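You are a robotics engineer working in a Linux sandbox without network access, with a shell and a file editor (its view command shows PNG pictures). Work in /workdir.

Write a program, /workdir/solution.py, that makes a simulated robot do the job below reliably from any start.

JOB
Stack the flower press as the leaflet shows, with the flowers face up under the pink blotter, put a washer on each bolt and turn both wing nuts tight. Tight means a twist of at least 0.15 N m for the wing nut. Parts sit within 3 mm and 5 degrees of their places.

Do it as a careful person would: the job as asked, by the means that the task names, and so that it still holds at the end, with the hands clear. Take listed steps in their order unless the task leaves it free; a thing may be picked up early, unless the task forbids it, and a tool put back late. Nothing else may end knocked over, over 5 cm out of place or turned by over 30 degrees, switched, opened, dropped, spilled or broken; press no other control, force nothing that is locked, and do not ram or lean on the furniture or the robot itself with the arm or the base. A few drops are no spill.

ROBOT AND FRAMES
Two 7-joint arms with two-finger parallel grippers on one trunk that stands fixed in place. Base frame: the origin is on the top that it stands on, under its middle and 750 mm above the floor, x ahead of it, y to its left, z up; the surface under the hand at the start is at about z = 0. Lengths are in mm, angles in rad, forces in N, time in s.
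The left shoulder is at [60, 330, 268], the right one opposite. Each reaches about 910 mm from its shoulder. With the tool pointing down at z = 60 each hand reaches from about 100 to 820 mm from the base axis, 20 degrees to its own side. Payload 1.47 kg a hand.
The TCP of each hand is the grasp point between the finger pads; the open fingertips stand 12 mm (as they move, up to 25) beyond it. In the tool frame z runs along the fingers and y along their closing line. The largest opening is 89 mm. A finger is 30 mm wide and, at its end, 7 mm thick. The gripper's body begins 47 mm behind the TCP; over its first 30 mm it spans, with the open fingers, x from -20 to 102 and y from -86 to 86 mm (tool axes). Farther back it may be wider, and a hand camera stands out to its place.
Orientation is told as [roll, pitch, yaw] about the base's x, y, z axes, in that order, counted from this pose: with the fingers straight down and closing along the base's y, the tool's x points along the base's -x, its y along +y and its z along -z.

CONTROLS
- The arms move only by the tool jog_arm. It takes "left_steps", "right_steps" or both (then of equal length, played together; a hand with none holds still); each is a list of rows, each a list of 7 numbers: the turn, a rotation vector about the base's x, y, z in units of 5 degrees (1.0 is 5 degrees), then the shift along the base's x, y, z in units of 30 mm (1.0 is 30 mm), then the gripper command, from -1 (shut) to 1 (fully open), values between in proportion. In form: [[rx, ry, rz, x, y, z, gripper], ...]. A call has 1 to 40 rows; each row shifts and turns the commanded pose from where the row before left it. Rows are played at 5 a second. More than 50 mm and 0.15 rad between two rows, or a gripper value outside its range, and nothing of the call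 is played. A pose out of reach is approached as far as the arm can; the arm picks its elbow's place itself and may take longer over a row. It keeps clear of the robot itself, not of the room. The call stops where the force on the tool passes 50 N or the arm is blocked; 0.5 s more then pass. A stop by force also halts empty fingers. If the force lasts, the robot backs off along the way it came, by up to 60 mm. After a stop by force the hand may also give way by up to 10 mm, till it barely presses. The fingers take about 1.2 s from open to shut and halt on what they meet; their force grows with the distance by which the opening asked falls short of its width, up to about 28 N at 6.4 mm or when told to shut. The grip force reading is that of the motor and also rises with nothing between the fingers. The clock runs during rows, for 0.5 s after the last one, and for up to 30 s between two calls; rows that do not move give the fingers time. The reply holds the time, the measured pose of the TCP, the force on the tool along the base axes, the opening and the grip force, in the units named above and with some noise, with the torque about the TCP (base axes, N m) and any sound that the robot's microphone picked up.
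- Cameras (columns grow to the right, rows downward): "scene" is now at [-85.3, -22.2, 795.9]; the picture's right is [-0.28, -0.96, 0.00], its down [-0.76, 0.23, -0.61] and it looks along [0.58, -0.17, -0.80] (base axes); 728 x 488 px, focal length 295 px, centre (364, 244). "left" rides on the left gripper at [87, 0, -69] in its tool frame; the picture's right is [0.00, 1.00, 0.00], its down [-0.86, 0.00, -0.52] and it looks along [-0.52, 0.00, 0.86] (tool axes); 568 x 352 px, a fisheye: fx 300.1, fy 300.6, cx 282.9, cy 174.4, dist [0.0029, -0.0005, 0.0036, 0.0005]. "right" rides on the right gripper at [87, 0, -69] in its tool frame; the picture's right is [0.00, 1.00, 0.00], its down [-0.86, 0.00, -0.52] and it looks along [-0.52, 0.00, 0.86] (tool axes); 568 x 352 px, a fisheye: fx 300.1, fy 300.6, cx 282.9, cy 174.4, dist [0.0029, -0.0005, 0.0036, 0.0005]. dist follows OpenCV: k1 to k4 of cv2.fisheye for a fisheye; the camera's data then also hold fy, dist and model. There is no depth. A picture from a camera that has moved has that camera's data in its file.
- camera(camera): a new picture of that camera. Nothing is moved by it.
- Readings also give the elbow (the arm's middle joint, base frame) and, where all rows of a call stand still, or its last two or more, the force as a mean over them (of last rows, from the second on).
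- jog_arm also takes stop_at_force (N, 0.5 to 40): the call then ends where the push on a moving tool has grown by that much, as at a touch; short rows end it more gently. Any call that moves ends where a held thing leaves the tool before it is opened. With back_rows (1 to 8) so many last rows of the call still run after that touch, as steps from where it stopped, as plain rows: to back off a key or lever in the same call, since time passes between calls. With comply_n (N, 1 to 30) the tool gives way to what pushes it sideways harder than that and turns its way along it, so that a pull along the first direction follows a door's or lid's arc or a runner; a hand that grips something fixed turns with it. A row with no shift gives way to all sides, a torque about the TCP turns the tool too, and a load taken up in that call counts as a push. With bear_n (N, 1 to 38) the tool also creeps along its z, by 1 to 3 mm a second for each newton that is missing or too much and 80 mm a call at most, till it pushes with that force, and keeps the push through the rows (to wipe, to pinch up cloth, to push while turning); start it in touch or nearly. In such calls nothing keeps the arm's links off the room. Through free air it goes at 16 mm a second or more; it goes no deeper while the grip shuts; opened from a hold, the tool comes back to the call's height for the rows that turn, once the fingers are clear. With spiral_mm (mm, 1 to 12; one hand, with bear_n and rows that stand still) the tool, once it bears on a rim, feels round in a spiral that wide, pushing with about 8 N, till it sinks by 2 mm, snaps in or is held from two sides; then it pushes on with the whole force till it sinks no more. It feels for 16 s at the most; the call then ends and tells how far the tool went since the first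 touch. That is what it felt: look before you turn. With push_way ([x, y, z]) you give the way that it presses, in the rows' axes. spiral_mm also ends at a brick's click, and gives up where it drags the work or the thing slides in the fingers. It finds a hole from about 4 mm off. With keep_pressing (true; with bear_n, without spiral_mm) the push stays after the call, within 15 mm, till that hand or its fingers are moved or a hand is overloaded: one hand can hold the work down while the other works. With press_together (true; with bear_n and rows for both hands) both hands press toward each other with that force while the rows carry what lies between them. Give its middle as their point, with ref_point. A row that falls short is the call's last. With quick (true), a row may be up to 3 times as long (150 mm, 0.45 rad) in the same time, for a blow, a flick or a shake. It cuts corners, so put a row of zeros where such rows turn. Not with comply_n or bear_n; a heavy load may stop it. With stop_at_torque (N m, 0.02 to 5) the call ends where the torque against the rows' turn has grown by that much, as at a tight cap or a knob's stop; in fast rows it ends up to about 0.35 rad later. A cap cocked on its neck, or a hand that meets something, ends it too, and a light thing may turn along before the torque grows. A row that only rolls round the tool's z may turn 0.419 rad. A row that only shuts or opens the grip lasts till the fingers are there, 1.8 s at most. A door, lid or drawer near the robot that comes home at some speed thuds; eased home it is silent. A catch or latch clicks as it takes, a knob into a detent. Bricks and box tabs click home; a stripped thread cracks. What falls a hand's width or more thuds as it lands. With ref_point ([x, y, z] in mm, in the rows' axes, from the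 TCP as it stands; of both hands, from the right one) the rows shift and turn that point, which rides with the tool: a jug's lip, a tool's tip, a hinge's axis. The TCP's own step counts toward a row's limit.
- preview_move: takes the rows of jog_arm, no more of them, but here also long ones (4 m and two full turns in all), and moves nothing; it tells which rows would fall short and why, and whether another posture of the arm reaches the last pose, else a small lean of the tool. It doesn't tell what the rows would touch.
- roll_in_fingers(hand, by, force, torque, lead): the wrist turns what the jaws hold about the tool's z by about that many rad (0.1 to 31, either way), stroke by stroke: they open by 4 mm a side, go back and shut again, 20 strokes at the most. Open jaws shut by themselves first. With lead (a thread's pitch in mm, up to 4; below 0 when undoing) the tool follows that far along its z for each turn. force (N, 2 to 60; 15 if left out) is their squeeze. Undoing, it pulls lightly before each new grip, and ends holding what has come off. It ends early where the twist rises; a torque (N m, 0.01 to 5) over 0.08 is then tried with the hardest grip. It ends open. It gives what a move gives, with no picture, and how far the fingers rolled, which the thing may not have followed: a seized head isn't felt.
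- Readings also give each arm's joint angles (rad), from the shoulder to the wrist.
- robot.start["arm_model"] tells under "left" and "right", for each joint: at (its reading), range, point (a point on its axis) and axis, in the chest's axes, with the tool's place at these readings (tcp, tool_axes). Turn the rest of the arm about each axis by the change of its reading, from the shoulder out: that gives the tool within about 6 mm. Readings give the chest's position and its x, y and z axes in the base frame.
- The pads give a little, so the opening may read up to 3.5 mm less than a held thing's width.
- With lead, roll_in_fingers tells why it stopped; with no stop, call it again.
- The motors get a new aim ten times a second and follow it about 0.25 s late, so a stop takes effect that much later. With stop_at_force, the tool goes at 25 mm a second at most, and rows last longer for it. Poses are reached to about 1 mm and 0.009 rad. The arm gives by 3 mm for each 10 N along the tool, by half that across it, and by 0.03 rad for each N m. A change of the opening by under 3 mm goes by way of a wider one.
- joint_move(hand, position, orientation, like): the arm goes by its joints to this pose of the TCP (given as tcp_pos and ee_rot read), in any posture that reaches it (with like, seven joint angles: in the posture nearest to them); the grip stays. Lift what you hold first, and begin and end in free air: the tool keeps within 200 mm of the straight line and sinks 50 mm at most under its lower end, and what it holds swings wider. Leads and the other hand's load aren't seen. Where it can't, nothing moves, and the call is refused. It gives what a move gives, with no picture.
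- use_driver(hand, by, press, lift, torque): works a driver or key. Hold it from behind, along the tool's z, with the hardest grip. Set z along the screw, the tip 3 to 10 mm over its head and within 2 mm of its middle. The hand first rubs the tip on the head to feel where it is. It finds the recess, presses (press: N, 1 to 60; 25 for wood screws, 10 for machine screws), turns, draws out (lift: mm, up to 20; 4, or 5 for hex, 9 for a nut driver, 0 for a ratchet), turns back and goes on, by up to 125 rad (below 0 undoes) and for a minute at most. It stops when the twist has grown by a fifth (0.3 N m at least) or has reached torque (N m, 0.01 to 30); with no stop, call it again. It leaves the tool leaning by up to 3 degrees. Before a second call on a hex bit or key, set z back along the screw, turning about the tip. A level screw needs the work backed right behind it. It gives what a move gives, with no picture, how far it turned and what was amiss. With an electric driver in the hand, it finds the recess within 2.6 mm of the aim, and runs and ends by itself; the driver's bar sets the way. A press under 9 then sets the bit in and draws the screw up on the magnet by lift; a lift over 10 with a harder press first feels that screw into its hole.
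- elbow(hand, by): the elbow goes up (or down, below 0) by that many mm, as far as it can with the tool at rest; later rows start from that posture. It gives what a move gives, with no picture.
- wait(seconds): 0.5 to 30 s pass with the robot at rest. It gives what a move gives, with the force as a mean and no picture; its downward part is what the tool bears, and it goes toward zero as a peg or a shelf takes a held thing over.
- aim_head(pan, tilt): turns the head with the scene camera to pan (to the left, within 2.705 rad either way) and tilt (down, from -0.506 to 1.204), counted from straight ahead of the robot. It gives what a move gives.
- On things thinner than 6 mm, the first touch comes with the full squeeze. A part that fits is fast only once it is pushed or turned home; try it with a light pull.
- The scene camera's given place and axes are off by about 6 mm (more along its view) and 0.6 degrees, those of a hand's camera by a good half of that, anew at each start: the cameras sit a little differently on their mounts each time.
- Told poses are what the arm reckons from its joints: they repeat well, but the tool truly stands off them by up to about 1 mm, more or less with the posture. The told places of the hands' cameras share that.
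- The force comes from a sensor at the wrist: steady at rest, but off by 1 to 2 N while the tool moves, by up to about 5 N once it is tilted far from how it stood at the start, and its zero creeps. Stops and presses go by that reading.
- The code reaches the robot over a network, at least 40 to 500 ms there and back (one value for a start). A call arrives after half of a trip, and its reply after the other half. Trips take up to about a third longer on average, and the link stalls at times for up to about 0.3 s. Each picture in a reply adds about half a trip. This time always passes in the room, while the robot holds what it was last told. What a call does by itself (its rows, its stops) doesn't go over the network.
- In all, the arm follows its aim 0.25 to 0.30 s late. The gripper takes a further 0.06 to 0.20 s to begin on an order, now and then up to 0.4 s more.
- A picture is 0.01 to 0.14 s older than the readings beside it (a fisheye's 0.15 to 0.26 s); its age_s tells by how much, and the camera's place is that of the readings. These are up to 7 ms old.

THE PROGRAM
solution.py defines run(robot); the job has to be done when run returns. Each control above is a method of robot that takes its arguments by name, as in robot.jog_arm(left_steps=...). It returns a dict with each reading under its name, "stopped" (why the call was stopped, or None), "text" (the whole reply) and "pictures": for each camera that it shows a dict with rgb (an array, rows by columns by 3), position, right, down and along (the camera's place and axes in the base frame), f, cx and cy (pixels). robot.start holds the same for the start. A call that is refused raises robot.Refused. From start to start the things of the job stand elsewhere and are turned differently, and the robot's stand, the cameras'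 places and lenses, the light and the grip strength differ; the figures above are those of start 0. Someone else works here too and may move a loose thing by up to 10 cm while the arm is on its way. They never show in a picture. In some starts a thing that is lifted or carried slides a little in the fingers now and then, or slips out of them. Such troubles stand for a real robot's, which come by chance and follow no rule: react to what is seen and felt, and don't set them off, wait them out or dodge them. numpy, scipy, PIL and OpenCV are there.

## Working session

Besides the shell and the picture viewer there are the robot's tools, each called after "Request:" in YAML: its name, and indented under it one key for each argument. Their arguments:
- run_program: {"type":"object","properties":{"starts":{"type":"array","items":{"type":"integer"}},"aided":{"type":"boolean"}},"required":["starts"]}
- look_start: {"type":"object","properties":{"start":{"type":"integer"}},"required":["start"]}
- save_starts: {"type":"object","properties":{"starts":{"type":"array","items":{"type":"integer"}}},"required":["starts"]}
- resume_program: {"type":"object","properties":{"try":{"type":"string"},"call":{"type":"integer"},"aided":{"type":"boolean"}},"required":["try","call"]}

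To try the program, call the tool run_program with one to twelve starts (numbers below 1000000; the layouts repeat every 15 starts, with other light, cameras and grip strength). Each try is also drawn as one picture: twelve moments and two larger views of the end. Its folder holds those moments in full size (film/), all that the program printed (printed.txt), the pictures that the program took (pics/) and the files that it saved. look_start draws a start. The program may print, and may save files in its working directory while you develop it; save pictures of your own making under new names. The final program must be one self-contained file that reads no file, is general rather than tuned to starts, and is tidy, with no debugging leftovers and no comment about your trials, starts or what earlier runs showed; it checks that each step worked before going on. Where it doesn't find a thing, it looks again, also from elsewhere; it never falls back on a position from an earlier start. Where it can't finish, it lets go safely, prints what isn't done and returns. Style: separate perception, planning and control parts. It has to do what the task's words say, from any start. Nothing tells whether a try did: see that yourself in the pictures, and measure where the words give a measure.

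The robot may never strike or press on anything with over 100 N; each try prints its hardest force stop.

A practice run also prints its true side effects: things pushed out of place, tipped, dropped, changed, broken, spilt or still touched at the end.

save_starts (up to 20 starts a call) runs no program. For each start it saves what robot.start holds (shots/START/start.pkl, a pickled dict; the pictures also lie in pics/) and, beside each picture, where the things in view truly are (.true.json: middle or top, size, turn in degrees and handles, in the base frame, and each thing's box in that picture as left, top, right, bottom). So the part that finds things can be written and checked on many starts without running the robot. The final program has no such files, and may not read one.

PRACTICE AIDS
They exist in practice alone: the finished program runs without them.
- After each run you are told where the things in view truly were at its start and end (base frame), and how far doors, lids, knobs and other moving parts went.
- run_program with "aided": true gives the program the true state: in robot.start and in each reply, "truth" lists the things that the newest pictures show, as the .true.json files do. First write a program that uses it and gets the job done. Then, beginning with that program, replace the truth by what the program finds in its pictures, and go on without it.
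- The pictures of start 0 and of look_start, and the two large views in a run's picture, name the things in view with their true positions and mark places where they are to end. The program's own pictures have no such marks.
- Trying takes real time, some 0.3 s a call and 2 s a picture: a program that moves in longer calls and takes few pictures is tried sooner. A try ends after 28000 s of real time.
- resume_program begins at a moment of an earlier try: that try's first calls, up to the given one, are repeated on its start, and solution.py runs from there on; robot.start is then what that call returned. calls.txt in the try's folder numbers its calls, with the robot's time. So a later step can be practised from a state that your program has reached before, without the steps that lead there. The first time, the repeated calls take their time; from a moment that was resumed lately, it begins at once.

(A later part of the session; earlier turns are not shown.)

```bash
cd /workdir && cat src/30_plan.py
```

```text
# ======================================================================================================================
# Planning
# ======================================================================================================================

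SHOULDER = np.array([60.0, 330.0])
CAMERA_PLACE = np.array([-87.0, 0.0, 69.0])
FOREARM, WRIST_OFFSET, WRIST_HEIGHT, FARTHEST_ELBOW = 351.0, 76.0, 247.0, (135.0, 533.0)
REACH_BY_WRIST_HEIGHT, WRIST_SPREAD = ((200.0, 240.0), (560.0, 700.0)), 480.0
WRIST_RANGE, MAX_TILT, MAX_INWARD_LEAN = np.radians([150, 60, 32])
APPROACH, GROUND_GAP, FINGERTIPS = 24.0, 0.7, (15.0, 7.0)
SAFE_FROM_FLIPPING, UPSIDE_DOWN = np.radians([40, 146])
WORK_PLACE = (-30.0, 0.0)
THREADING_TURN = np.radians(250)


def middle_yaw(side, pose):
    """The yaw at which the wrist of this arm (1 left, -1 right) is in the middle of its range."""
    x, y = pose[:2, 3] - SHOULDER * (1, side)
    return side * np.pi + float(np.arctan2(y, x))


def coordinates(side, pose):
    """Position, roll, pitch and yaw, with the yaw counted so that a straight way stays in the wrist's range."""
    roll, pitch, yaw = Rotation.from_matrix(pose[:3, :3]).as_euler("xyz")
    middle = middle_yaw(side, pose)
    return np.concatenate([pose[:3, 3], [roll, pitch, middle + wrap(yaw - middle)]])


def unfolding(side, pose):
    """How far a hand has to shift away from its shoulder, lest the upper arm lean back against the wall."""
    wrist = carry(pose, (0, 0, WRIST_HEIGHT))
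    outward = wrist[:2] - SHOULDER * (1, side)
    behind, height = FARTHEST_ELBOW
    least = np.sqrt(max(FOREARM ** 2 - (height - wrist[2]) ** 2, 0)) - behind + WRIST_OFFSET
    return unit(outward) * max(least - np.linalg.norm(outward), 0)


def strain(side, pose):
    """A cost for an awkward pose of the hand; infinite where the arm is not to go."""
    twist = abs(wrap(yaw_of(pose) - middle_yaw(side, pose)))
    wrist = carry(pose, (0, 0, WRIST_HEIGHT))
    outward = wrist[:2] - SHOULDER * (1, side)
    stretch = np.linalg.norm(outward)
    if twist > WRIST_RANGE or tilt_of(pose) > MAX_TILT + 1e-3:
        return np.inf
    if stretch > np.interp(wrist[2], *REACH_BY_WRIST_HEIGHT) or abs(wrist[1]) > WRIST_SPREAD:
        return np.inf
    if -pose[:2, 2] @ outward / stretch > np.sin(MAX_INWARD_LEAN) or unfolding(side, pose @ frame(z=APPROACH)).any():
        return np.inf
    return 0.5 * twist ** 2 + 0.05 * max(stretch - 640, 0) + 3 * tilt_of(pose)


def camera_pose(x, y, z, pitch=np.radians(22), yaw=np.pi):
    """The pose of a hand whose camera is at this place; unless told otherwise, on the side away from the robot."""
    return frame(x, y, z, pitch=pitch, yaw=yaw) @ frame(*-CAMERA_PLACE)


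def survey_poses(side, second_round):
    if second_round:
        return [camera_pose(450, side * 330, 280), camera_pose(345, side * 150, 280, 0.0, -side * np.pi / 2)]
    return [camera_pose(490, side * y, 330) for y in (270, 70)]


def close_poses(side, part, screen):
    """Two poses from which a hand sees a part past its fingers and past the screen."""
    ahead, aside, height = (8, 50, 140) if part.is_board else (20, 40, 112)
    body = part.points()

    def cost(pose):
        hidden = screen.hides(carry(pose, CAMERA_PLACE), body).mean() if screen else 0
        return 10 * max(hidden - 0.1, 0) + abs(wrap(yaw_of(pose) - np.pi)) + 0.1 * min(strain(side, pose), 5)

    poses = sorted((frame(*part.pose[:2, 3], height, yaw=np.pi + turn) @ frame(ahead, way * aside)
                    for turn in np.radians([0, -45, 45, -90, 90]) for way in (-1, 1)), key=cost)
    eyes = [carry(pose, CAMERA_PLACE) for pose in poses]
    return [poses[0], next(pose for pose, eye in zip(poses, eyes) if np.linalg.norm(eye - eyes[0]) > 55)]


def calibration_poses(side, plate):
    """Views of a plate from three sides and two heights."""
    across = wrap(yaw_of(plate) - np.pi / 2, np.pi)
    return [frame(*plate[:2, 3], z, yaw=across + side * quarters * np.pi / 2) @ frame(ahead, aside)
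            for quarters, z, ahead, aside in ((1, 150, 0, 0), (1, 95, 0, 55), (1, 95, 0, -55), (2, 92, 20, 0), (3, 92, 0, 0))]


def lies_on_rails(part, mat):
    place = carry(inverse(mat), part.pose[:3, 3])[:2]
    return part.kind in PLATES and np.linalg.norm(place - np.array(PLATE_SEATS), axis=1).min() < 14


class Obstacles:
    """The things of a scene as a cloud of points."""

    def __init__(self, scene, without=None):
        self.mat = scene.mat
        self.press = scene.press if scene.press is not without else None
        half = np.array(MAT_SIZE) / 2
        rim = box_points((-half[0], -half[1], MAT_TOP), (half[0], half[1], MAT_TOP))
        fixed = [rim[np.any(np.abs(rim[:, :2]) == half[:2], 1)]] + [box_points(*box) for box in MAT_FIXTURES]
        things = [carry(scene.mat, np.concatenate(fixed))]
        things += [part.points() for part in [scene.press, *scene.parts] if part is not None and part is not without]
        self.top = max(points[:, 2].max() for points in things)
        if scene.leaflet is not None:
            reach = LEAFLET_WIDTH / 2 + 12
            things.append(carry(scene.leaflet, box_points((4, -reach, 0), (4, reach, LEAFLET_LENGTH), 9)))
        self.points = np.unique(np.concatenate(things), axis=0)

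    def ground(self, points):
        on_mat = np.all(np.abs(carry(inverse(self.mat), points)[..., :2]) < np.array(MAT_SIZE[:2]) / 2 + 1, -1)
        return np.where(on_mat, MAT_TOP, 0.0)

    def over_ground(self, pose, boxes):
        """How far the lowest corner of the boxes is above the table, the mat or the press."""
        corners = carry(pose, np.concatenate([box_corners(*box) for box in boxes]))
        floor = self.ground(corners)
        if self.press and self.press.lies_flat():
            floor = np.where(self.press.is_under(corners), MAT_TOP + self.press.height, floor)
        return float(np.min(corners[:, 2] - floor))

    def clearance(self, pose, boxes, enough, above=-1.0):
        """The distance from the boxes to the nearest point higher than `above`, counted up to `enough`."""
        local = (self.points[self.points[:, 2] > above] - pose[:3, 3]) @ pose[:3, :3]
        low, high = np.array(boxes, float).transpose(1, 0, 2)
        near = local[np.all((local > low.min(0) - enough) & (local < high.max(0) + enough), 1)][:, None]
        gaps = np.linalg.norm(np.maximum(np.maximum(low - near, near - high), 0), axis=2)
        return float(gaps.min(initial=enough))


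def cheapest(options, further_cost, count=6):
    """The best few of (cost, option) pairs, with a further cost that is worked out only where it can matter."""
    best = []
    for cost, option in sorted(options, key=lambda pair: pair[0]):
        if cost == np.inf or (len(best) == count and cost > best[-1][0]):
            break
        total = cost + further_cost(option)
        if total < np.inf:
            best = sorted(best + [(total, option)], key=lambda pair: pair[0])[:count]
    return best


def crowding(clearance, least, enough):
    return np.inf if clearance < least else 20 * ((enough - clearance) / enough) ** 2


@dataclass
class Grip:
    """A place for the pads on a part: a frame between them, with y along their closing line.

    The fingertips should pass its origin by `depth`; their closing line may be off by up to the angle `slip`.
    """
    cost: float
    pose: np.ndarray
    width: float
    depth: float
    least_depth: float
    slip: float


@dataclass
class Grasp:
    """A pose of the hand in the part's frame. `on_ground`: the fingertips go down as far as the ground lets them."""
    pose: np.ndarray
    width: float
    opening: float
    on_ground: bool
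    square: bool


def grips_of(kind):
    """A nut is taken by its wing tips, its hub or the faces of a wing; other parts across their width."""
    length, width, height = SIZES[kind]
    if kind == "nut":
        return [Grip(0, frame(z=12, yaw=np.pi / 2), length, 9.0, 0.8, 0.36),
                Grip(14, frame(z=6), 2 * HUB_RADIUS, 5.0, 2.4, 0.3),
                *(Grip(12, frame(end * 12.5, 0, 12.5), WING_THICKNESS, 5.0, 1.5, 0.0) for end in ENDS)]
    if kind == "washer":
        return [Grip(0, frame(z=height, yaw=yaw), width, height + 5, 2.4, 0.5) for yaw in np.arange(12) * np.pi / 12]
    depth = height - 2 if kind == "base" else height + 6
    return [Grip(abs(x) / 3, frame(x, 0, height), width, depth, 2.4, 0.33)
            for x in (0, -12, 12, -24, 24, -38, 38, -52, 52)]


def hand_turns(grip):
    """Ways to turn the hand on a grip: closing along it or nearer to level, and leaning about that line."""
    across, up = grip.pose[:3, 1], grip.pose[:3, 2]
    if up[2] > 0.9999:
        leans = np.radians([0] if grip.width > 40 else [0, -15, 15, -30, 30])
        return [(grip.pose @ frame(pitch=lean))[:3, :3] for lean in leans]
    turns, rise = [], np.arcsin(across[2])
    eased = rise - np.clip(rise, -grip.slip, grip.slip)
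    flatter = unit(across * (1, 1, 0)) * np.cos(eased) + UP * np.sin(eased)
    for line in [across] + ([flatter] if abs(rise - eased) > 0.1 and (not eased or grip.width > 40) else []):
        ahead = unit(np.cross(line, UP))
        upright = np.stack([ahead, line, np.cross(ahead, line)], 1)
        leans = [np.arctan2(up @ ahead, up @ upright[:, 2]), *np.radians(np.arange(-60, 61, 15))]
        turns += [upright @ frame(pitch=lean)[:3, :3] for lean in leans]
    return turns


def meets_grip_first(body, pose, width):
    """Whether no point of the body stands in the way of pads that close to this width."""
    x, y, z = carry(inverse(pose), body).T
    return not np.any((np.abs(x) < 16) & (z > -finger_length(width) - 1) & (np.abs(y) > width / 2 + 0.8))


def leftover_tilt(grasp_pose):
    """How far from upright a part so held must be let go; the hand can lean less toward its camera than away."""
    return max(tilt_of(grasp_pose) - np.radians(56 if grasp_pose[2, 0] < 0 else 36), 0)


def toppling_cost(kind, tilt):
    """A cost for letting go of a part at this tilt: it may not come to lie upright, or may stay upside down."""
    if tilt < np.radians(35 if kind == "nut" else 65):
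        return 30 * tilt
    return 70 if tilt < UPSIDE_DOWN else 130


def grasps_on(obstacles, side, part, grip):
    """The ways to set the hand on a grip that is given in the world's frame, as (cost, grasp)."""
    alongs = (0,) if grip.width > 40 else (0, -5, 5, -10, 10, -12.5, 12.5)
    for turn, flip, along, shallower in product(hand_turns(grip), (0, np.pi), alongs, (0, 3, 6)):
        pose = grip.pose.copy()
        pose[:3, :3] = turn
        pose = pose @ frame(along, 0, finger_length(grip.width) - grip.depth + shallower, yaw=flip)
        cost = strain(side, pose)
        if cost == np.inf:
            continue
        lift = max(GROUND_GAP - obstacles.over_ground(pose, finger_boxes(grip.width)[:2]), 0) / pose[2, 2]
        if grip.depth - shallower - lift < grip.least_depth or (shallower and lift):
            continue
        askew, slip = angle_between(turn[:, 2], grip.pose[:3, 2]), angle_between(turn[:, 1], grip.pose[:3, 1])
        square = askew < 0.05 and grip.cost < 10 and abs(along) < 6
        cost += grip.cost + 0.5 * abs(along) + 1.2 * (shallower + lift)
        local = inverse(part.pose) @ pose @ frame(z=lift)
        if not square:
            cost += 12 + 8 * askew + 20 * slip + min(toppling_cost(part.kind, leftover_tilt(local)), 45)
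        for extra, room in ((0, 13), (2, 9), (5, 6)):
            yield cost + extra, Grasp(local, grip.width * np.cos(slip), grip.width + room, lift > 0, square)


def is_near(pose, other):
    return apart(pose, other) < 15 and np.abs(pose - other)[:3, :3].max() < 0.35


def plan_grasps(obstacles, side, part, misses=()):
    """The best grasps of a part for one hand, as (cost, grasp), leaving out poses near those that have missed."""
    body = part.points()

    def further_cost(grasp):
        pose, boxes = part.pose @ grasp.pose, gripper_boxes(grasp.opening)
        if any(is_near(pose, miss) for miss in misses):
            return np.inf
        if obstacles.over_ground(pose, boxes[2:]) < 2 or not meets_grip_first(body, pose, grasp.width + 3 * (grasp.width > 8)):
            return np.inf
        ways = ((pose, boxes), (pose, finger_boxes(grasp.width)), (pose @ frame(z=APPROACH / 2), boxes),
                (pose @ frame(z=APPROACH), boxes))
        tips = carry(pose, np.concatenate([box_corners(*box) for box in ways[1][1]]))[:, 2].min()
        above = tips - 0.3 if grasp.on_ground else -1
        return crowding(min(obstacles.clearance(*way, 5.0, above) for way in ways), 0.6, 5.0)

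    grips = [replace(grip, pose=part.pose @ grip.pose) for grip in grips_of(part.kind)]
    return cheapest([option for grip in grips for option in grasps_on(obstacles, side, part, grip)], further_cost)


def is_wedged_by_press(scene, part, misses):
    """Whether a washer or a nut lies close by the press, and the press can be taken away from it."""
    middle = part.points().mean(0)
    if part.is_board or scene.press.is_under(middle) or not scene.press.is_under(middle, 33):
        return False
    return any(plan_grasps(Obstacles(scene, scene.press), side, scene.press, misses) for side in (1, -1))


def outlook(obstacles, side, part, way, distance):
    """A cost for the place to which a push takes a part: how hard it is to grasp there, and what is in its way."""
    box, lowest = box_of(part.kind), part.points()[:, 2].min()
    places = [shifted(part.pose, *(way * distance * share)) for share in (0.35, 0.7, 1)]
    stays_leaning = part.is_board and tilt_of(part.pose) > 0.15
    if stays_leaning and part.pose[:3, 2] @ way > 0.7 * np.sin(tilt_of(part.pose)):
        places[-1], stays_leaning = levelled(places[-1], float(obstacles.ground(places[-1][:3, 3]))), False
    shrunk = np.add(box[0], 1.5), np.subtract(box[1], 1.5)
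    blocked = sum(obstacles.clearance(place, [shrunk], 1.0, above=lowest + 1) == 0 for place in places)
    grasps = plan_grasps(obstacles, side, replace(part, pose=places[-1]))
    room = obstacles.clearance(places[-1], [box], 30.0, above=lowest + 1)
    drops = obstacles.ground(places[-1][:3, 3]) < obstacles.ground(part.pose[:3, 3])
    if places[-1][0, 3] > max(TABLE_EDGE - 50, part.pose[0, 3]):
        return np.inf
    return min([80] + [cost for cost, _ in grasps]) + crowding(room, 0, 30.0) + 25 * (blocked + stays_leaning) + 15 * drops


def push_tracks(obstacles, side, part, way, distance):
    """Tracks on which the shut fingers, just above what is under them, meet a part: (cost, (first pose, last pose))."""
    track = frame(*part.points().mean(0)[:2], yaw=np.arctan2(way[1], way[0]))
    body, others = carry(inverse(track), part.points()), carry(inverse(track), obstacles.points)
    for quarters, aside, gap in product(range(4), (0, -6, 6, -12, 12, -20, 20, -35, 35), (2.5, 9)):
        half_length, half_width = FINGERTIPS[::-1] if quarters % 2 else FINGERTIPS
        met = body[np.abs(body[:, 1] - aside) < half_width - 2]
        if len(met) < 10:
            continue
        edge = met[:, 0].min()
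        first = track @ frame(edge - gap - half_length, aside, yaw=quarters * np.pi / 2)
        last = shifted(first, *(way * (gap + distance)))
        under = ((np.abs(others[:, 1] - aside) < half_width + 1) & (others[:, 0] < edge + distance + 1)
                 & (others[:, 0] > edge - gap - 2 * half_length - 1))
        floor = others[under, 2].max(initial=obstacles.ground(np.array([first[:3, 3], last[:3, 3]])).max())
        if met[met[:, 0] < edge + 5, 2].max() > floor + 2.5:
            first, last = (at_height(pose, floor + GROUND_GAP + finger_length(0.0)) for pose in (first, last))
            lever = max(abs(aside) + 6 - half_width, 0) / np.ptp(body[:, 1])
            yield strain(side, first) + 0.1 * abs(aside) + 80 * lever + 0.15 * distance, (first, last)


def plan_pushes(scene, side, part, misses):
    """The best pushes that bring a part to where it can be grasped, as (cost, (first pose, last pose))."""
    obstacles, everything, boxes = Obstacles(scene, part), Obstacles(scene), gripper_boxes(0.0)
    if part.is_board:
        axes = (0, 1) if tilt_of(part.pose) < SAFE_FROM_FLIPPING else (0,)
        ways = [sign * unit(part.pose[:3, axis] * (1, 1, 0)) for axis in axes for sign in (1, -1)]
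    else:
        ways = ring(8, yaw_of(scene.press.pose) - np.pi / 8, yaw_of(scene.press.pose) + np.pi * 15 / 8)
    options = []
    for way, distance in product(ways, (16, 28, 45, 62) if part.is_board else (25, 50)):
        tracks = list(push_tracks(obstacles, side, part, way, distance))
        prospect = outlook(obstacles, side, part, way, distance) if tracks else np.inf
        options += [(cost + prospect, track) for cost, track in tracks]

    def further_cost(track):
        first, last = track
        tips = first[2, 3] - finger_length(0.0)
        rooms = [everything.clearance(shifted(first, dz=up), boxes, 5.0, above=tips) for up in (0, 12, 24)]
        rooms += [obstacles.clearance(shifted(first, *shift), boxes, 5.0, above=tips)
                  for shift in np.linspace(0, last[:3, 3] - first[:3, 3], 5)]
        return crowding(min(rooms), 0.8, 5.0) + 25 * sum(is_near(first, miss) for miss in misses)

    return cheapest(options, further_cost)


def work_room(obstacles, press):
    """How crowded the room is that the hands need around a press at this pose."""
    low, high = box_of("base")
    fingers = obstacles.clearance(press, [(low, (*high[:2], 60))], 44.0, above=press[2, 3] + 0.5)
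    cameras = obstacles.clearance(press, [((-170, -104, 118), (170, 104, 180))], 24.0)
    return 3 * crowding(fingers, 3, 44.0) + crowding(cameras, 0, 24.0)


def lies_fit_for_work(scene):
    """Whether the press lies flat in the middle of the mat with one end toward each arm."""
    x, y = carry(inverse(scene.mat), scene.press.pose[:3, 3])[:2]
    askew = wrap(yaw_of(scene.press.pose) - yaw_of(scene.mat) - np.pi / 2, np.pi)
    return scene.press.lies_flat() and -100 < x < -10 and abs(y) < 45 and abs(askew) < 0.2


def resting_places(obstacles, scene, load, start):
    """Where a part may be put down, as (cost, pose): the press where it is built, a plate on rails, others on the mat."""
    if load.kind == "base":
        places = [(0.04 * np.hypot(x - WORK_PLACE[0], y - WORK_PLACE[1]), scene.mat @ frame(x, y, MAT_TOP, yaw=np.pi / 2))
                  for x in range(-90, -14, 5) for y in range(-30, 31, 10)]
        uneven = 0 if scene.press.lies_flat() else 0.5
        places = [(cost + work_room(obstacles, pose) + uneven * max(55 - apart(pose, scene.press.pose), 0), pose)
                  for cost, pose in places]
        return [(cost, pose @ frame(yaw=yaw)) for cost, pose in places for yaw in (0, np.pi)]
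    if load.kind in PLATES:
        spots = [scene.mat @ frame(x, y, PLATE_REST, yaw=np.pi / 2) for x, y in PLATE_SEATS]
        yaws, box = (0, np.pi), box_of(load.kind)
    else:
        spots = [scene.mat @ frame(x, y, MAT_TOP) for x in range(-75, 76, 25) for y in range(-250, 251, 25)]
        spots = [spot for spot in spots if not scene.press.is_under(spot[:3, 3], 45)]
        yaws, box = np.radians(np.arange(0, 360, 30)), ((-12, -12, 0), (12, 12, 17))
    places = [(crowding(obstacles.clearance(spot, [box], 30.0, above=spot[2, 3] + 0.5), 4, 30.0) + 0.02 * apart(spot, start), spot)
              for spot in spots]
    return [(cost, spot @ frame(yaw=yaw)) for cost, spot in sorted(places, key=lambda pair: pair[0])[:12] for yaw in yaws]


def righting_cost(obstacles, pose):
    """How hard it will be to lean a hand far over the top of a part that topples from this pose."""
    hand = frame(*pose[:2, 3], 35, pitch=MAX_TILT, yaw=np.arctan2(pose[1, 2], pose[0, 2]))
    room = obstacles.clearance(hand, gripper_boxes(45.0), 12.0)
    return min(min(strain(side, hand) for side in (1, -1)) + crowding(room, 0, 12.0), 40)


def plan_put_downs(scene, side, load, opening, start):
    """The best poses of a hand for letting go of its load, with the load as level as the hand can make it."""
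    obstacles = Obstacles(scene, scene.press if load.kind == "base" else None)
    boxes = gripper_boxes(opening + 10)
    options = []
    for cost, place in resting_places(obstacles, scene, load, start):
        level = place @ inverse(load.pose)
        for short in np.arange(0, max(tilt_of(level), 0.01), 0.08):
            pose = turned(level, place[:3, 3], unit(np.cross(level[:3, 2], UP)) * short)
            pose = shifted(pose, dz=place[2, 3] - replace(load, pose=pose @ load.pose).points()[:, 2].min())
            drop = max(GROUND_GAP - obstacles.over_ground(pose, boxes), 0)
            trouble = strain(side, pose) + toppling_cost(load.kind, short) + 1.5 * drop
            options.append((cost + trouble, shifted(pose, dz=drop)))

    def further_cost(pose):
        topples = toppling_cost(load.kind, tilt_of(pose @ load.pose)) >= 70
        righting = righting_cost(obstacles, pose @ load.pose) if topples else 0
        return crowding(obstacles.clearance(pose, boxes, 5.0), 0.6, 5.0) + righting

    return cheapest(options, further_cost)


def plan_way(obstacles, side, start, goal, boxes):
    """Poses that lead up, across above all things and clear of the leaflet, and down."""
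    corners = np.concatenate([box_corners(*box) for box in boxes])
    hanging = max(-(corners @ pose[2, :3]).min() for pose in (start, goal))
    for height in np.arange(obstacles.top + hanging + 8, 380, 15):
        ends = [at_height(pose, max(pose[2, 3], height)) for pose in (start, goal)]
        way = np.linspace(coordinates(side, ends[0]), coordinates(side, ends[1]), 25)[1:-1]
        if all(obstacles.clearance(frame(*station), boxes, 15.0, above=obstacles.top) >= 12 for station in way):
            break
    return [*ends, goal]


def holding_pose(press, end):
    """Where a hand grips the press at this end, leaning outward so that the other hand has room at the far bolt."""
    return press.pose @ frame(yaw=0 if end > 0 else np.pi) @ frame(72, 0, 28, pitch=np.radians(60))


def threading_pose(side, press, load, end):
    """The pose of a plate (`end` 0), a washer or a nut just above the bolt tips, turned to suit the wrist."""
    point = press.bolt(end, BOLT_TOP + 3)
    if end == 0:
        poses = [frame(*point, yaw=yaw_of(press.pose) + half) for half in (0, np.pi)]
        return min(poses, key=lambda pose: strain(side, pose @ inverse(load.pose)))
    wound_up = THREADING_TURN / 2 if load.kind == "nut" else 0
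    return frame(*point, yaw=middle_yaw(side, frame(*point)) + wound_up + yaw_of(load.pose))


def sighting_poses(press, target, load, end):
    """Two poses from which the camera sees the bolts past the load that is to go on them."""
    yaw = yaw_of(target @ inverse(load.pose))
    height = press.bolt(end)[2] + 14 - load.pose[2, 3]
    if end == 0:
        near = 1 if np.cos(yaw - yaw_of(press.pose)) < 0 else -1
        return [frame(*press.bolt(way * near)[:2], height, yaw=yaw) @ frame(50, way * 45) for way in (1, -1)]
    return [frame(*press.bolt(end)[:2], height, yaw=yaw) @ frame(50, way * 25) for way in (1, -1)]
```

```bash
cd /workdir && cat src/40_hand.py
```

```text
# ======================================================================================================================
# Control: one arm with its gripper and camera
# ======================================================================================================================

TURN_UNIT, SHIFT_UNIT, FULL_OPENING, MAX_ROWS = np.radians(5), 30.0, 89.0, 40
FREE_HEIGHT = 210.0
REST_PLACE, REST_JOINTS = (400.0, 340.0, 300.0), np.radians([27, -30, -22, 131, -12, 77, 10])


class Hand:
    """Moves one hand along straight lines and keeps track of its commanded and its measured pose.

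    `load` is the part between the fingers, with its pose in the hand's frame.
    """

    def __init__(self, robot, name):
        self.robot, self.name = robot, name
        self.side = 1 if name == "left" else -1
        self.mount = np.eye(4)
        self.reply = robot.start
        self.aim = coordinates(self.side, self.pose)
        self.asked_opening = min(self.opening, FULL_OPENING)
        self.load = None
        self.resting = False

    def _reading(self, what):
        return self.reply[f"{self.name}_{what}"]

    @property
    def pose(self):
        return frame(*self._reading("tcp_pos"), *self._reading("ee_rot"))

    @property
    def opening(self):
        return float(self._reading("width"))

    @property
    def twist(self):
        """The torque with which the work resists a clockwise turn."""
        return float(self._reading("torque")[2])

    @property
    def load_pose(self):
        return self.pose @ self.load.pose

    def grips(self):
        return self.opening > self.asked_opening + 1.5

    def _stations(self, poses, step, turn):
        stations = [self.aim]
        for pose in poses:
            goal = coordinates(self.side, pose)
            way = goal - stations[-1]
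            count = int(np.ceil(max(np.linalg.norm(way[:3]) / step, np.abs(way[3:]).sum() / turn, 1e-6)))
            stations += list(np.linspace(stations[-1], goal, count + 1)[1:])
        return [station + np.pad(unfolding(self.side, frame(*station)), (0, 4)) for station in stations[1:]]

    def _rows(self, stations):
        command = float(np.clip(2 * self.asked_opening / FULL_OPENING - 1, -1, 1))
        rows = []
        for last, station in zip([self.aim, *stations], stations):
            turn = Rotation.from_euler("xyz", station[3:]) * Rotation.from_euler("xyz", last[3:]).inv()
            rows.append([*(turn.as_rotvec() / TURN_UNIT), *((station[:3] - last[:3]) / SHIFT_UNIT), command])
        return {f"{self.name}_steps": np.array(rows).tolist()}

    def _play(self, stations, **options):
        """Send one row for each station. Returns whether the stop asked for was met; any other stop is trouble."""
        self.resting = False
        for first in range(0, len(stations), MAX_ROWS):
            some = stations[first:first + MAX_ROWS]
            self.reply = self.robot.jog_arm(**self._rows(some), **options)
            stopped = self.reply["stopped"]
            self.aim = coordinates(self.side, self.pose) if stopped else some[-1].copy()
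            if "bear_n" in options:
                self.aim[2] = self.pose[2, 3]
            if self.load and not self.grips():
                kind, self.load = self.load.kind, None
                raise Trouble(f"the {kind} slipped out of the fingers")
            if stopped and not any(option.startswith("stop_at") for option in options):
                raise Trouble(f"the {self.name} hand was {stopped}")
            if stopped:
                return True
        return False

    def can_reach(self, *poses):
        stations = self._stations(poses, 150.0, 0.6)
        return "fall short" not in self.robot.preview_move(**self._rows(stations))["text"]

    def move(self, *poses, step=35.0, turn=0.14, rest=2, **options):
        """Go through the poses in steps of at most this length and turn. Returns whether a stop asked for was met."""
        stations = self._stations(poses, step, turn)
        if self._play(stations + stations[-1:] * rest, **options):
            return True
        if np.linalg.norm(self.pose[:3, 3] - self.aim[:3]) > 10:
            self.aim = coordinates(self.side, self.pose)
            raise Trouble(f"the {self.name} hand did not get to its place")
        return False

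    def settle(self, pose, tolerance=0.45, tries=3):
        """Correct the commanded pose till the measured one agrees with this one."""
        for _ in range(tries):
            miss = coordinates(self.side, pose) - coordinates(self.side, self.pose)
            if np.hypot(*miss[:2]) < tolerance and abs(miss[5]) * BOLT_X < 1.5 * tolerance:
                return
            miss[3:5] = 0
            self._play([self.aim + 0.8 * miss])

    def advance(self, distance, force, step, way=-UP):
        """Go straight on till the push has grown by `force`. Returns whether something was touched."""
        return self.move(shifted(frame(*self.aim), *(way * distance)), step=step, rest=0, stop_at_force=force)

    def lift(self, distance, step=15.0):
        self.move(shifted(frame(*self.aim), dz=distance), step=step, rest=0)

    def turn_about(self, point, angle, step, **options):
        """Turn about the vertical through a point. Returns whether a stop asked for was met."""
        angles = np.linspace(0, angle, int(np.ceil(abs(angle) / step)) + 1)[1:]
        start = frame(*self.aim)
        return self.move(*(turned(start, point, UP * angle) for angle in angles), turn=2 * step, rest=0, **options)

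    def set_opening(self, opening):
        self.asked_opening = opening
        self._play([self.aim] * 2)

    def release(self, room=12.0):
        self.load = None
        self.set_opening(min(self.opening + room, FULL_OPENING))

    def pause(self):
        self.reply = self.robot.wait(seconds=0.5)

    def park(self):
        """Go up, then by the joints to the side, in a posture that keeps shoulder and elbow off the things around."""
        if self.resting:
            return
        if self.aim[2] < FREE_HEIGHT - 10:
            self.lift(FREE_HEIGHT - self.aim[2], step=25.0)
        x, y, z = REST_PLACE
        self.reply = self.robot.joint_move(hand=self.name, position=[x, self.side * y, z],
                                           orientation=[0, 0, self.side * np.pi], like=REST_JOINTS.tolist())
        self.aim = coordinates(self.side, self.pose)
        self.resting = True

    def look(self, screen=None):
        self.reply = {**self.reply, **self.robot.camera(camera=self.name)}
        view = View(self.reply["pictures"][self.name], self.mount)
        view.hide(self.pose, finger_boxes(self.opening), margin=4)
        view.clear[-22:] = 0
        view.screen = screen
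        return view
```

```bash
cd /workdir && cat src/50_job.py
```

```text
# ======================================================================================================================
# Control: the job
# ======================================================================================================================

ATTEMPTS = 16
SQUEEZE = {"base": 7.0, "top": 7.0, "nut": 6.0}
LIGHT_SQUEEZE = 4.5
FORK_OPENING, CLEAR_OF_WINGS = 13.5, 42.0
TIGHT, MAX_STROKES = 0.33, 26
SIDE_NAMES = {1: "left", -1: "right"}


class Job:
    def __init__(self, robot):
        self.robot = robot
        self.hands = {side: Hand(robot, name) for side, name in SIDE_NAMES.items()}
        self.scene = None
        self.doubts, self.misses = [], []

    # ---- Getting about ----

    def obstacles(self, hand):
        carries_press = hand.load is not None and hand.load.kind == "base"
        return Obstacles(self.scene, self.scene.press if carries_press else None)

    def way_to(self, hand, goal):
        boxes = gripper_boxes(hand.asked_opening)
        if hand.load:
            points = hand.load.points()
            boxes.append((points.min(0), points.max(0)))
        return plan_way(self.obstacles(hand), hand.side, frame(*hand.aim), goal, boxes)

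    def travel(self, hand, goal):
        hand.move(*self.way_to(hand, goal))

    def take(self, side):
        """The hand of this side in its rest posture, with the other one out of its way."""
        for hand in (self.hands[-side], self.hands[side]):
            hand.park()
        return self.hands[side]

    def take_nearer(self, pose):
        return self.take(1 if pose[1, 3] > 0 else -1)

    # ---- Looking ----

    def views_from_above(self, side, second_round=False):
        hand = self.take(side)
        hand.asked_opening = 0.0
        views = []
        for pose in survey_poses(side, second_round):
            hand.move(pose)
            views.append(hand.look())
        return views

    def survey(self, whole_kit=True):
        """Look over the table, and once more from other places if something is missing."""
        views, before = [], self.scene
        for thorough in (False, True):
            views += [view for side in (-1, 1) for view in self.views_from_above(side, thorough)]
            self.scene = read_scene(views, before, thorough)
            if self.scene and (self.scene.holds_whole_kit() or not whole_kit):
                return
        if self.scene is None:
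            raise Trouble("the mat is not in view")

    def screen_for(self, part):
        """The press, if it may hide a part."""
        return None if self.scene.press.is_under(part.points().mean(0)) else self.scene.press

    def close_views(self, hand, part):
        hand.asked_opening = 0.0
        views, screen = [], self.screen_for(part)
        for pose in sorted(close_poses(hand.side, part, screen), key=lambda pose: apart(pose, hand.pose)):
            self.travel(hand, pose)
            views.append(hand.look(screen))
        return views

    def see_press(self, hand):
        """Bring the press's pose and state up to date. Returns whether it was seen."""
        press = replace(self.scene.press, pose=facing_as(self.scene.press.pose, LEFTWARD), sure=False)
        found = read_press(self.close_views(hand, press), press)
        self.scene.press = found or press
        return found is not None

    def calibrate(self, side):
        """Find out how this hand's camera sits, from several views of a plate on its rails."""
        if self.scene is None:
            self.survey(whole_kit=False)
        plates = [part for part in find_boards(self.views_from_above(side), [PLATE_REST + 4])
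                  if lies_on_rails(part, self.scene.mat)]
        if not plates:
            raise Trouble("no plate is seen on its rails")
        hand = self.hands[side]
        plate = min(plates, key=lambda part: apart(part.pose, frame(520, side * 250)) + self.doubt(part))
        fits = []
        for pose in calibration_poses(side, plate.pose):
            self.travel(hand, pose)
            fits.append(fit_level_plate(hand.look(), replace(plate, pose=fits[0].pose) if fits else plate))
        mount, pose, miss = calibrate_mount(fits, PLATE_REST)
        if min(fit.support for fit in fits) < 0.55 or miss > 0.45 or not lies_on_rails(replace(plate, pose=pose), self.scene.mat):
            self.doubts.append(plate.pose)
            raise Trouble("the views of the plate do not agree")
        hand.mount = mount

    def doubt(self, part):
        """A cost for a part at a place where a closer look has failed before."""
        return 1000 * sum(apart(part.pose, pose) < 15 for pose in self.doubts)

    def choose(self, kind, point):
        """The loose part of this kind that lies nearest to a point; a plate that is off its rails comes first."""
        parts = [part for part in self.scene.parts if part.kind == kind]
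        if not parts:
            raise Trouble(f"no {kind} is to be seen")
        return min(parts, key=lambda part: apart(part.pose, frame(*point)) + self.doubt(part)
                   + 300 * lies_on_rails(part, self.scene.mat))

    def follow_load(self, hand, view):
        """Bring the load's pose in the fingers up to date. Returns how far it has moved there, or None."""
        found = fit_held(view, replace(hand.load, pose=hand.load_pose), hand.pose)
        if found is None:
            return None
        ends = np.array([(-1, 0, 0), (1, 0, 0)]) * SIZES[found.kind][0] / 2
        moved = np.linalg.norm(carry(found.pose, ends) - carry(hand.load_pose, ends), axis=1).max()
        hand.load.pose = inverse(hand.pose) @ found.pose
        return moved

    # ---- Picking up and putting down ----

    def pick_up(self, part):
        """Returns the hand that holds the part and whether the part sits square in it."""
        hand = self.take_nearer(part.pose)
        found = fit_part(self.close_views(hand, part), part)
        if found is None:
            self.doubts.append(part.pose)
            raise Trouble(f"the {part.kind} is not where it was seen")
        part.pose = found.pose
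        obstacles = Obstacles(self.scene, part)
        plans = [(cost + (0 if side == hand.side else 5), side, grasp)
                 for side in SIDE_NAMES for cost, grasp in plan_grasps(obstacles, side, part, self.misses)]
        for _, side, grasp in sorted(plans, key=lambda plan: plan[0]):
            hand, goal = hand if side == hand.side else self.take(side), part.pose @ grasp.pose
            hand.asked_opening = grasp.opening
            way = self.way_to(hand, goal @ frame(z=APPROACH))
            if hand.can_reach(*way, goal):
                hand.move(*way)
                self.close_on(hand, part, grasp)
                return hand, grasp.square
        if is_wedged_by_press(self.scene, part, self.misses):
            self.move_press()
        else:
            self.push(hand, part)
        raise Trouble(f"the fingers had no room at the {part.kind}")

    def push(self, hand, part):
        """Push a part with the shut fingers to where it can be grasped."""
        plans = [(cost + (0 if side == hand.side else 5), side, track)
                 for side in SIDE_NAMES for cost, track in plan_pushes(self.scene, side, part, self.misses)]
        for _, side, (first, last) in sorted(plans, key=lambda plan: plan[0]):
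            hand = hand if side == hand.side else self.take(side)
            hand.asked_opening = 0.0
            way = self.way_to(hand, shifted(first, dz=APPROACH))
            if not hand.can_reach(*way, first, last):
                continue
            self.misses.append(first)
            hand.move(*way)
            hand.settle(way[-1])
            touched = hand.advance(APPROACH - 3, 3.0, 3.0) or hand.advance(5, 2.0, 0.8)
            if hand.pose[2, 3] < first[2, 3] + 2.5:
                hand.lift(1.0 if touched else 2.0)
                shift = last[:3, 3] - first[:3, 3]
                hand.advance(np.linalg.norm(shift), 6.0, 3.0, unit(shift))
                hand.advance(2, 6.0, 2.0, -unit(shift))
            return

    def last_look(self, hand, part):
        """The pose of a part as seen from just above it, unless it is hidden from there."""
        view, turn = hand.look(self.screen_for(part)), 1e-5 if part.kind == "washer" else 0.03
        if not part.is_board and view.sees(part.points()).mean() < 0.4:
            return part.pose
        fit = fit_outline([view], part.outline, part.pose, level_slack(1.5, turn), (6, 3, 2.5, 2))
        if fit.support < 0.45:
            raise Trouble(f"the {part.kind} has moved")
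        return fit.pose

    def close_on(self, hand, part, grasp):
        """From just above a part: go down, grip and lift."""
        pose = self.last_look(hand, part)
        goal = pose @ grasp.pose
        down = -goal[:3, 2]
        hand.settle(goal @ frame(z=APPROACH))
        self.misses.append(goal)
        if not hand.advance(APPROACH - (4 if grasp.on_ground else 0), 4.0, 3.0, down) and grasp.on_ground:
            hand.advance(9, 2.5, 0.8, down)
        if grasp.on_ground and abs(goal[2, 1]) > 0.15:
            hand.lift(1.5)
            hand.set_opening(grasp.width + 3.5)
            hand.advance(9, 2.5, 0.8, down)
        if (goal[:3, 3] - hand.pose[:3, 3]) @ down > 2.5:
            raise Trouble(f"a finger met something on its way to the {part.kind}")
        if grasp.on_ground:
            hand.lift(max(finger_length(grasp.width) - finger_length(hand.opening), 0) + 0.2)
        hand.set_opening(max(grasp.width - SQUEEZE.get(part.kind, LIGHT_SQUEEZE), 0))
        if not hand.grips():
            raise Trouble(f"the fingers missed the {part.kind}")
        self.misses.pop()
        held = inverse(hand.pose) @ pose
        hand.load = replace(part, pose=shifted(held, dy=-carry(held, (0, 0, SIZES[part.kind][2] / 2))[1] * grasp.square))
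        self.scene.parts = [other for other in self.scene.parts if other is not part]
        hand.lift(10, step=3.0)

    def put_down(self, hand):
        """Lay the load on a free place."""
        load = hand.load
        for _, goal in plan_put_downs(self.scene, hand.side, load, hand.opening, hand.load_pose):
            way = self.way_to(hand, shifted(goal, dz=10))
            if hand.can_reach(*way, goal):
                break
        else:
            raise Trouble(f"there is no place to put the {load.kind}")
        hand.move(*way, step=25.0)
        hand.advance(12, 3.0, 1.2)
        laid = replace(load, pose=levelled(hand.load_pose, PLATE_REST if load.kind in PLATES else MAT_TOP))
        hand.release(10)
        if load.kind == "base":
            self.scene.press = laid
        else:
            self.scene.parts.append(laid)
        hand.move(frame(*hand.aim) @ frame(z=APPROACH), step=8.0, rest=0)

    def fetch(self, kind, point):
        """Pick up a part so that it sits square in the fingers, if need be by laying it straight first."""
        for _ in range(4):
            hand, square = self.pick_up(self.choose(kind, point))
            hand.lift(25)
            seen = self.follow_load(hand, hand.look()) is not None
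            if square and seen and tilt_of(hand.load.pose) < 0.2:
                return hand
            self.put_down(hand)
        raise Trouble(f"the {kind} does not sit square in the fingers")

    # ---- Building the press ----

    def place_base(self):
        self.survey()
        if self.scene.press is None:
            raise Trouble("the base is not to be seen")
        if not lies_fit_for_work(self.scene) or work_room(Obstacles(self.scene, self.scene.press), self.scene.press.pose) > 5:
            self.move_press()
        elif not self.see_press(self.take_nearer(self.scene.press.pose)):
            raise Trouble("the base is not where it was seen")

    def move_press(self):
        hand, _ = self.pick_up(self.scene.press)
        self.put_down(hand)
        if not (self.see_press(hand) and lies_fit_for_work(self.scene)):
            raise Trouble("the base does not lie where it was put")

    def ready_press(self):
        """The press, set anew if it does not lie fit for the work."""
        if not (lies_fit_for_work(self.scene) and (self.scene.press.sure or self.scene.press_is_covered())):
            self.move_press()
        return self.scene.press

    def sight_bolts(self, hand, end):
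        """Measure the bolts and the load with the same camera. Returns the load's pose just above the tips."""
        press, views = self.scene.press, []
        for pose in sighting_poses(press, threading_pose(hand.side, press, hand.load, end), hand.load, end):
            self.travel(hand, pose)
            views.append(hand.look())
            if self.follow_load(hand, views[-1]) is None or tilt_of(hand.load.pose) > 0.35:
                raise Trouble(f"the {hand.load.kind} has shifted in the fingers")
            views[-1].hide(hand.load_pose, [box_of(hand.load.kind)])
        pose = fit_bolts(views, press, (end,) if end else ENDS)
        if pose is None:
            raise Trouble("the bolts are not where they were")
        press.pose = pose
        return threading_pose(hand.side, press, hand.load, end)

    def thread(self, hand, end):
        """Lower the load onto one bolt, or onto both (`end` 0), till the tips are in its holes."""
        for offset in ((0, 0), (0, 0), (0.9, 0), (-0.9, 0), (0, 0.9), (0, -0.9)):
            target = shifted(self.sight_bolts(hand, end), *offset)
            for _ in range(3):
                goal = target @ inverse(hand.load.pose)
                hand.move(shifted(goal, dz=8), goal, step=20.0)
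                hand.settle(goal)
                moved = self.follow_load(hand, hand.look())
                if moved is None or moved < 0.9:
                    break
            hand.advance(10, 2.0 if hand.load.kind == "nut" else 2.5, 0.8)
            if hand.load_pose[2, 3] < self.scene.press.bolt(end)[2] - 2.7:
                return
            hand.lift(14, step=5.0)
        raise Trouble(f"the {hand.load.kind} does not go onto the bolts")

    def lay_on_stack(self, hand, end):
        """Thread the load, take it down as far as the fingertips allow, let go and look at the press."""
        self.thread(hand, end)
        lowest = min(hand.load_pose[2, 3], hand.pose[2, 3] - finger_length(hand.opening))
        room = lowest - self.scene.press.bolt(0, self.scene.press.height)[2] - 1.5
        if room > 0:
            hand.advance(room, 4.0, 2.5)
        hand.release()
        hand.lift(40)
        self.see_press(hand)

    def stack(self, count):
        """Bring the press to this many layers."""
        press = self.ready_press()
        if press.layers < count:
            self.lay_on_stack(self.fetch(LEAFLET_ORDER[count - 1], press.bolt(0)), 0)
        if self.scene.press.layers < count:
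            raise Trouble("it does not lie flat on the stack")

    def put_washer(self, end):
        press = self.ready_press()
        if end not in press.washers:
            self.lay_on_stack(self.fetch("washer", press.bolt(end)), end)
        if end not in self.scene.press.washers:
            raise Trouble("it is not on the bolt")

    def start_nut(self, end):
        """Set a nut on the bolt and turn it, bearing lightly, till its thread has taken."""
        press = self.ready_press()
        if end not in press.nuts:
            hand = self.fetch("nut", press.bolt(end))
            self.thread(hand, end)
            axis, hand.load = hand.load_pose[:3, 3], None
            hand.turn_about(axis, -THREADING_TURN, 0.12, bear_n=3)
            hand.release()
            hand.lift(30)
            self.see_press(hand)
        if end not in self.scene.press.nuts:
            raise Trouble("it is not on the bolt")

    # ---- Tightening ----

    def hold_press(self, hand):
        if not self.see_press(hand):
            raise Trouble("the press is not where it was")
        goal = holding_pose(self.ready_press(), hand.side)
        hand.asked_opening = 70.0
        self.travel(hand, levelled(goal, 160))
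        hand.move(at_height(goal, 160), shifted(goal, dz=30))
        if hand.advance(30, 6.0, 4.0):
            raise Trouble("a finger met something beside the press")
        hand.settle(goal, 0.6, 2)
        hand.set_opening(SIZES["base"][1] - 3)
        if not hand.grips():
            raise Trouble("the fingers missed the press")

    def see_nut(self, hand, end):
        press = self.scene.press
        nut = fit_seated_nut(self.close_views(hand, Part("nut", frame(*press.bolt(end)))), press, end)
        if nut is None:
            raise Trouble("the nut is not seen on its bolt")
        return nut

    def wind_up(self, hand, axis, zero):
        """Turn on in small steps for as long as the nut resists. Returns the twist that it bears at rest."""
        for _ in range(16):
            hand.pause()
            twist = hand.twist - zero
            if not 0.05 < twist < TIGHT:
                break
            hand.turn_about(axis, -0.04, 0.04)
        return twist

    def turn_tight(self, hand, nut):
        """Turn a nut stroke by stroke with the fingers as a fork about its wings. Returns the twist reached."""
        axis, middle = nut[:3, 3], middle_yaw(hand.side, nut)
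        height = self.scene.press.bolt(0, self.scene.press.height + 7)[2] + finger_length(FORK_OPENING)
        fork = frame(*axis[:2], height, yaw=middle + np.radians(30) + wrap(yaw_of(nut) - middle - np.radians(30), np.pi))
        hand.asked_opening = CLEAR_OF_WINGS
        self.travel(hand, shifted(fork, dz=28))
        if hand.advance(28, 5.0, 4.0):
            raise Trouble("a finger met something beside the nut")
        hand.settle(fork)
        for _ in range(MAX_STROKES):
            hand.pause()
            zero = hand.twist
            hand.set_opening(FORK_OPENING)
            if hand.opening > FORK_OPENING + 8:
                raise Trouble("the wings stand across the fingers")
            for _ in range(4):
                hand.turn_about(axis, middle - np.pi / 2 - hand.aim[5], 0.1, stop_at_torque=0.12)
                twist = self.wind_up(hand, axis, zero)
                if twist >= TIGHT:
                    return twist
                if hand.aim[5] < middle - np.radians(75):
                    break
            hand.set_opening(CLEAR_OF_WINGS)
            hand.move(frame(*fork[:3, 3], yaw=hand.aim[5] + np.radians(190)), rest=0)
        raise Trouble("the nut keeps turning freely")

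    def tighten(self, end):
        """One hand holds the far end of the press while the other turns this end's nut."""
        holder, turner = self.take(-end), self.hands[end]
        self.hold_press(holder)
        twist = self.turn_tight(turner, self.see_nut(turner, end))
        turner.set_opening(CLEAR_OF_WINGS)
        turner.lift(30)
        press = self.scene.press
        gap = self.see_nut(turner, end)[2, 3] - press.bolt(end, press.foot(end))[2]
        turner.park()
        holder.release(18)
        holder.park()
        if gap > 2.2:
            raise Trouble(f"the nut binds {gap:.1f} mm above its washer")
        print(f"The {SIDE_NAMES[end]} nut sits on its washer and bears {twist:.2f} N m.")

    def check(self):
        press_seen = self.see_press(self.take_nearer(self.scene.press.pose))
        press = self.scene.press
        if not (press_seen and press.layers == len(LEAFLET_ORDER) and len(press.washers) == len(press.nuts) == len(ENDS)):
            raise Trouble("the press does not look complete")

    # ---- The whole ----

    def let_go(self):
        """Take both hands off the work, lay down what they hold and bring them to the side."""
        for hand in sorted(self.hands.values(), key=lambda hand: tilt_of(hand.pose)):
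            try:
                if hand.load is None and hand.grips() and not hand.resting:
                    hand.release()
                if hand.aim[2] < 130:
                    hand.lift(130 - hand.aim[2])
                if hand.load:
                    self.put_down(hand)
            except Trouble as trouble:
                print(f"Letting go: {trouble}.")
                self.let_go_in_place(hand)
            hand.park()

    @staticmethod
    def let_go_in_place(hand):
        if hand.load:
            hand.advance(hand.aim[2], 3.0, 3.0)
            hand.release()
        hand.lift(max(130 - hand.aim[2], 1))

    def recover(self):
        """Start afresh from what is on the table now."""
        self.let_go()
        press = self.scene and self.scene.press
        in_place = press and self.see_press(self.take_nearer(press.pose))
        self.survey()
        if press and not in_place:
            self.see_press(self.take_nearer(self.scene.press.pose))

    def steps(self):
        steps = [(f"calibrating the {name} camera", partial(self.calibrate, side)) for side, name in SIDE_NAMES.items()]
        steps.append(("placing the base", self.place_base))
        steps += [(f"layer {count}, the {kind}", partial(self.stack, count)) for count, kind in enumerate(LEAFLET_ORDER, 1)]
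        for what, action in (("the {} washer", self.put_washer), ("starting the {} nut", self.start_nut),
                             ("tightening the {} nut", self.tighten)):
            steps += [(what.format(name), partial(action, end)) for end, name in SIDE_NAMES.items()]
        return steps + [("trying the left nut again", partial(self.tighten, 1)), ("the last look", self.check)]

    def attempt(self, name, action):
        for attempt in range(ATTEMPTS):
            try:
                if attempt:
                    self.recover()
                action()
                return True
            except (Trouble, self.robot.Refused) as trouble:
                print(f"Trouble with {name}: {trouble}.")
        return False

    def run(self):
        steps = self.steps()
        while steps and self.attempt(*steps[0]):
            steps.pop(0)
        try:
            self.let_go()
        except (Trouble, self.robot.Refused) as trouble:
            print(f"The hands are not at rest: {trouble}.")
        print("Not done: " + "; ".join(name for name, _ in steps) + "." if steps else "The press is stacked and tight.")


def run(robot):
    Job(robot).run()
```

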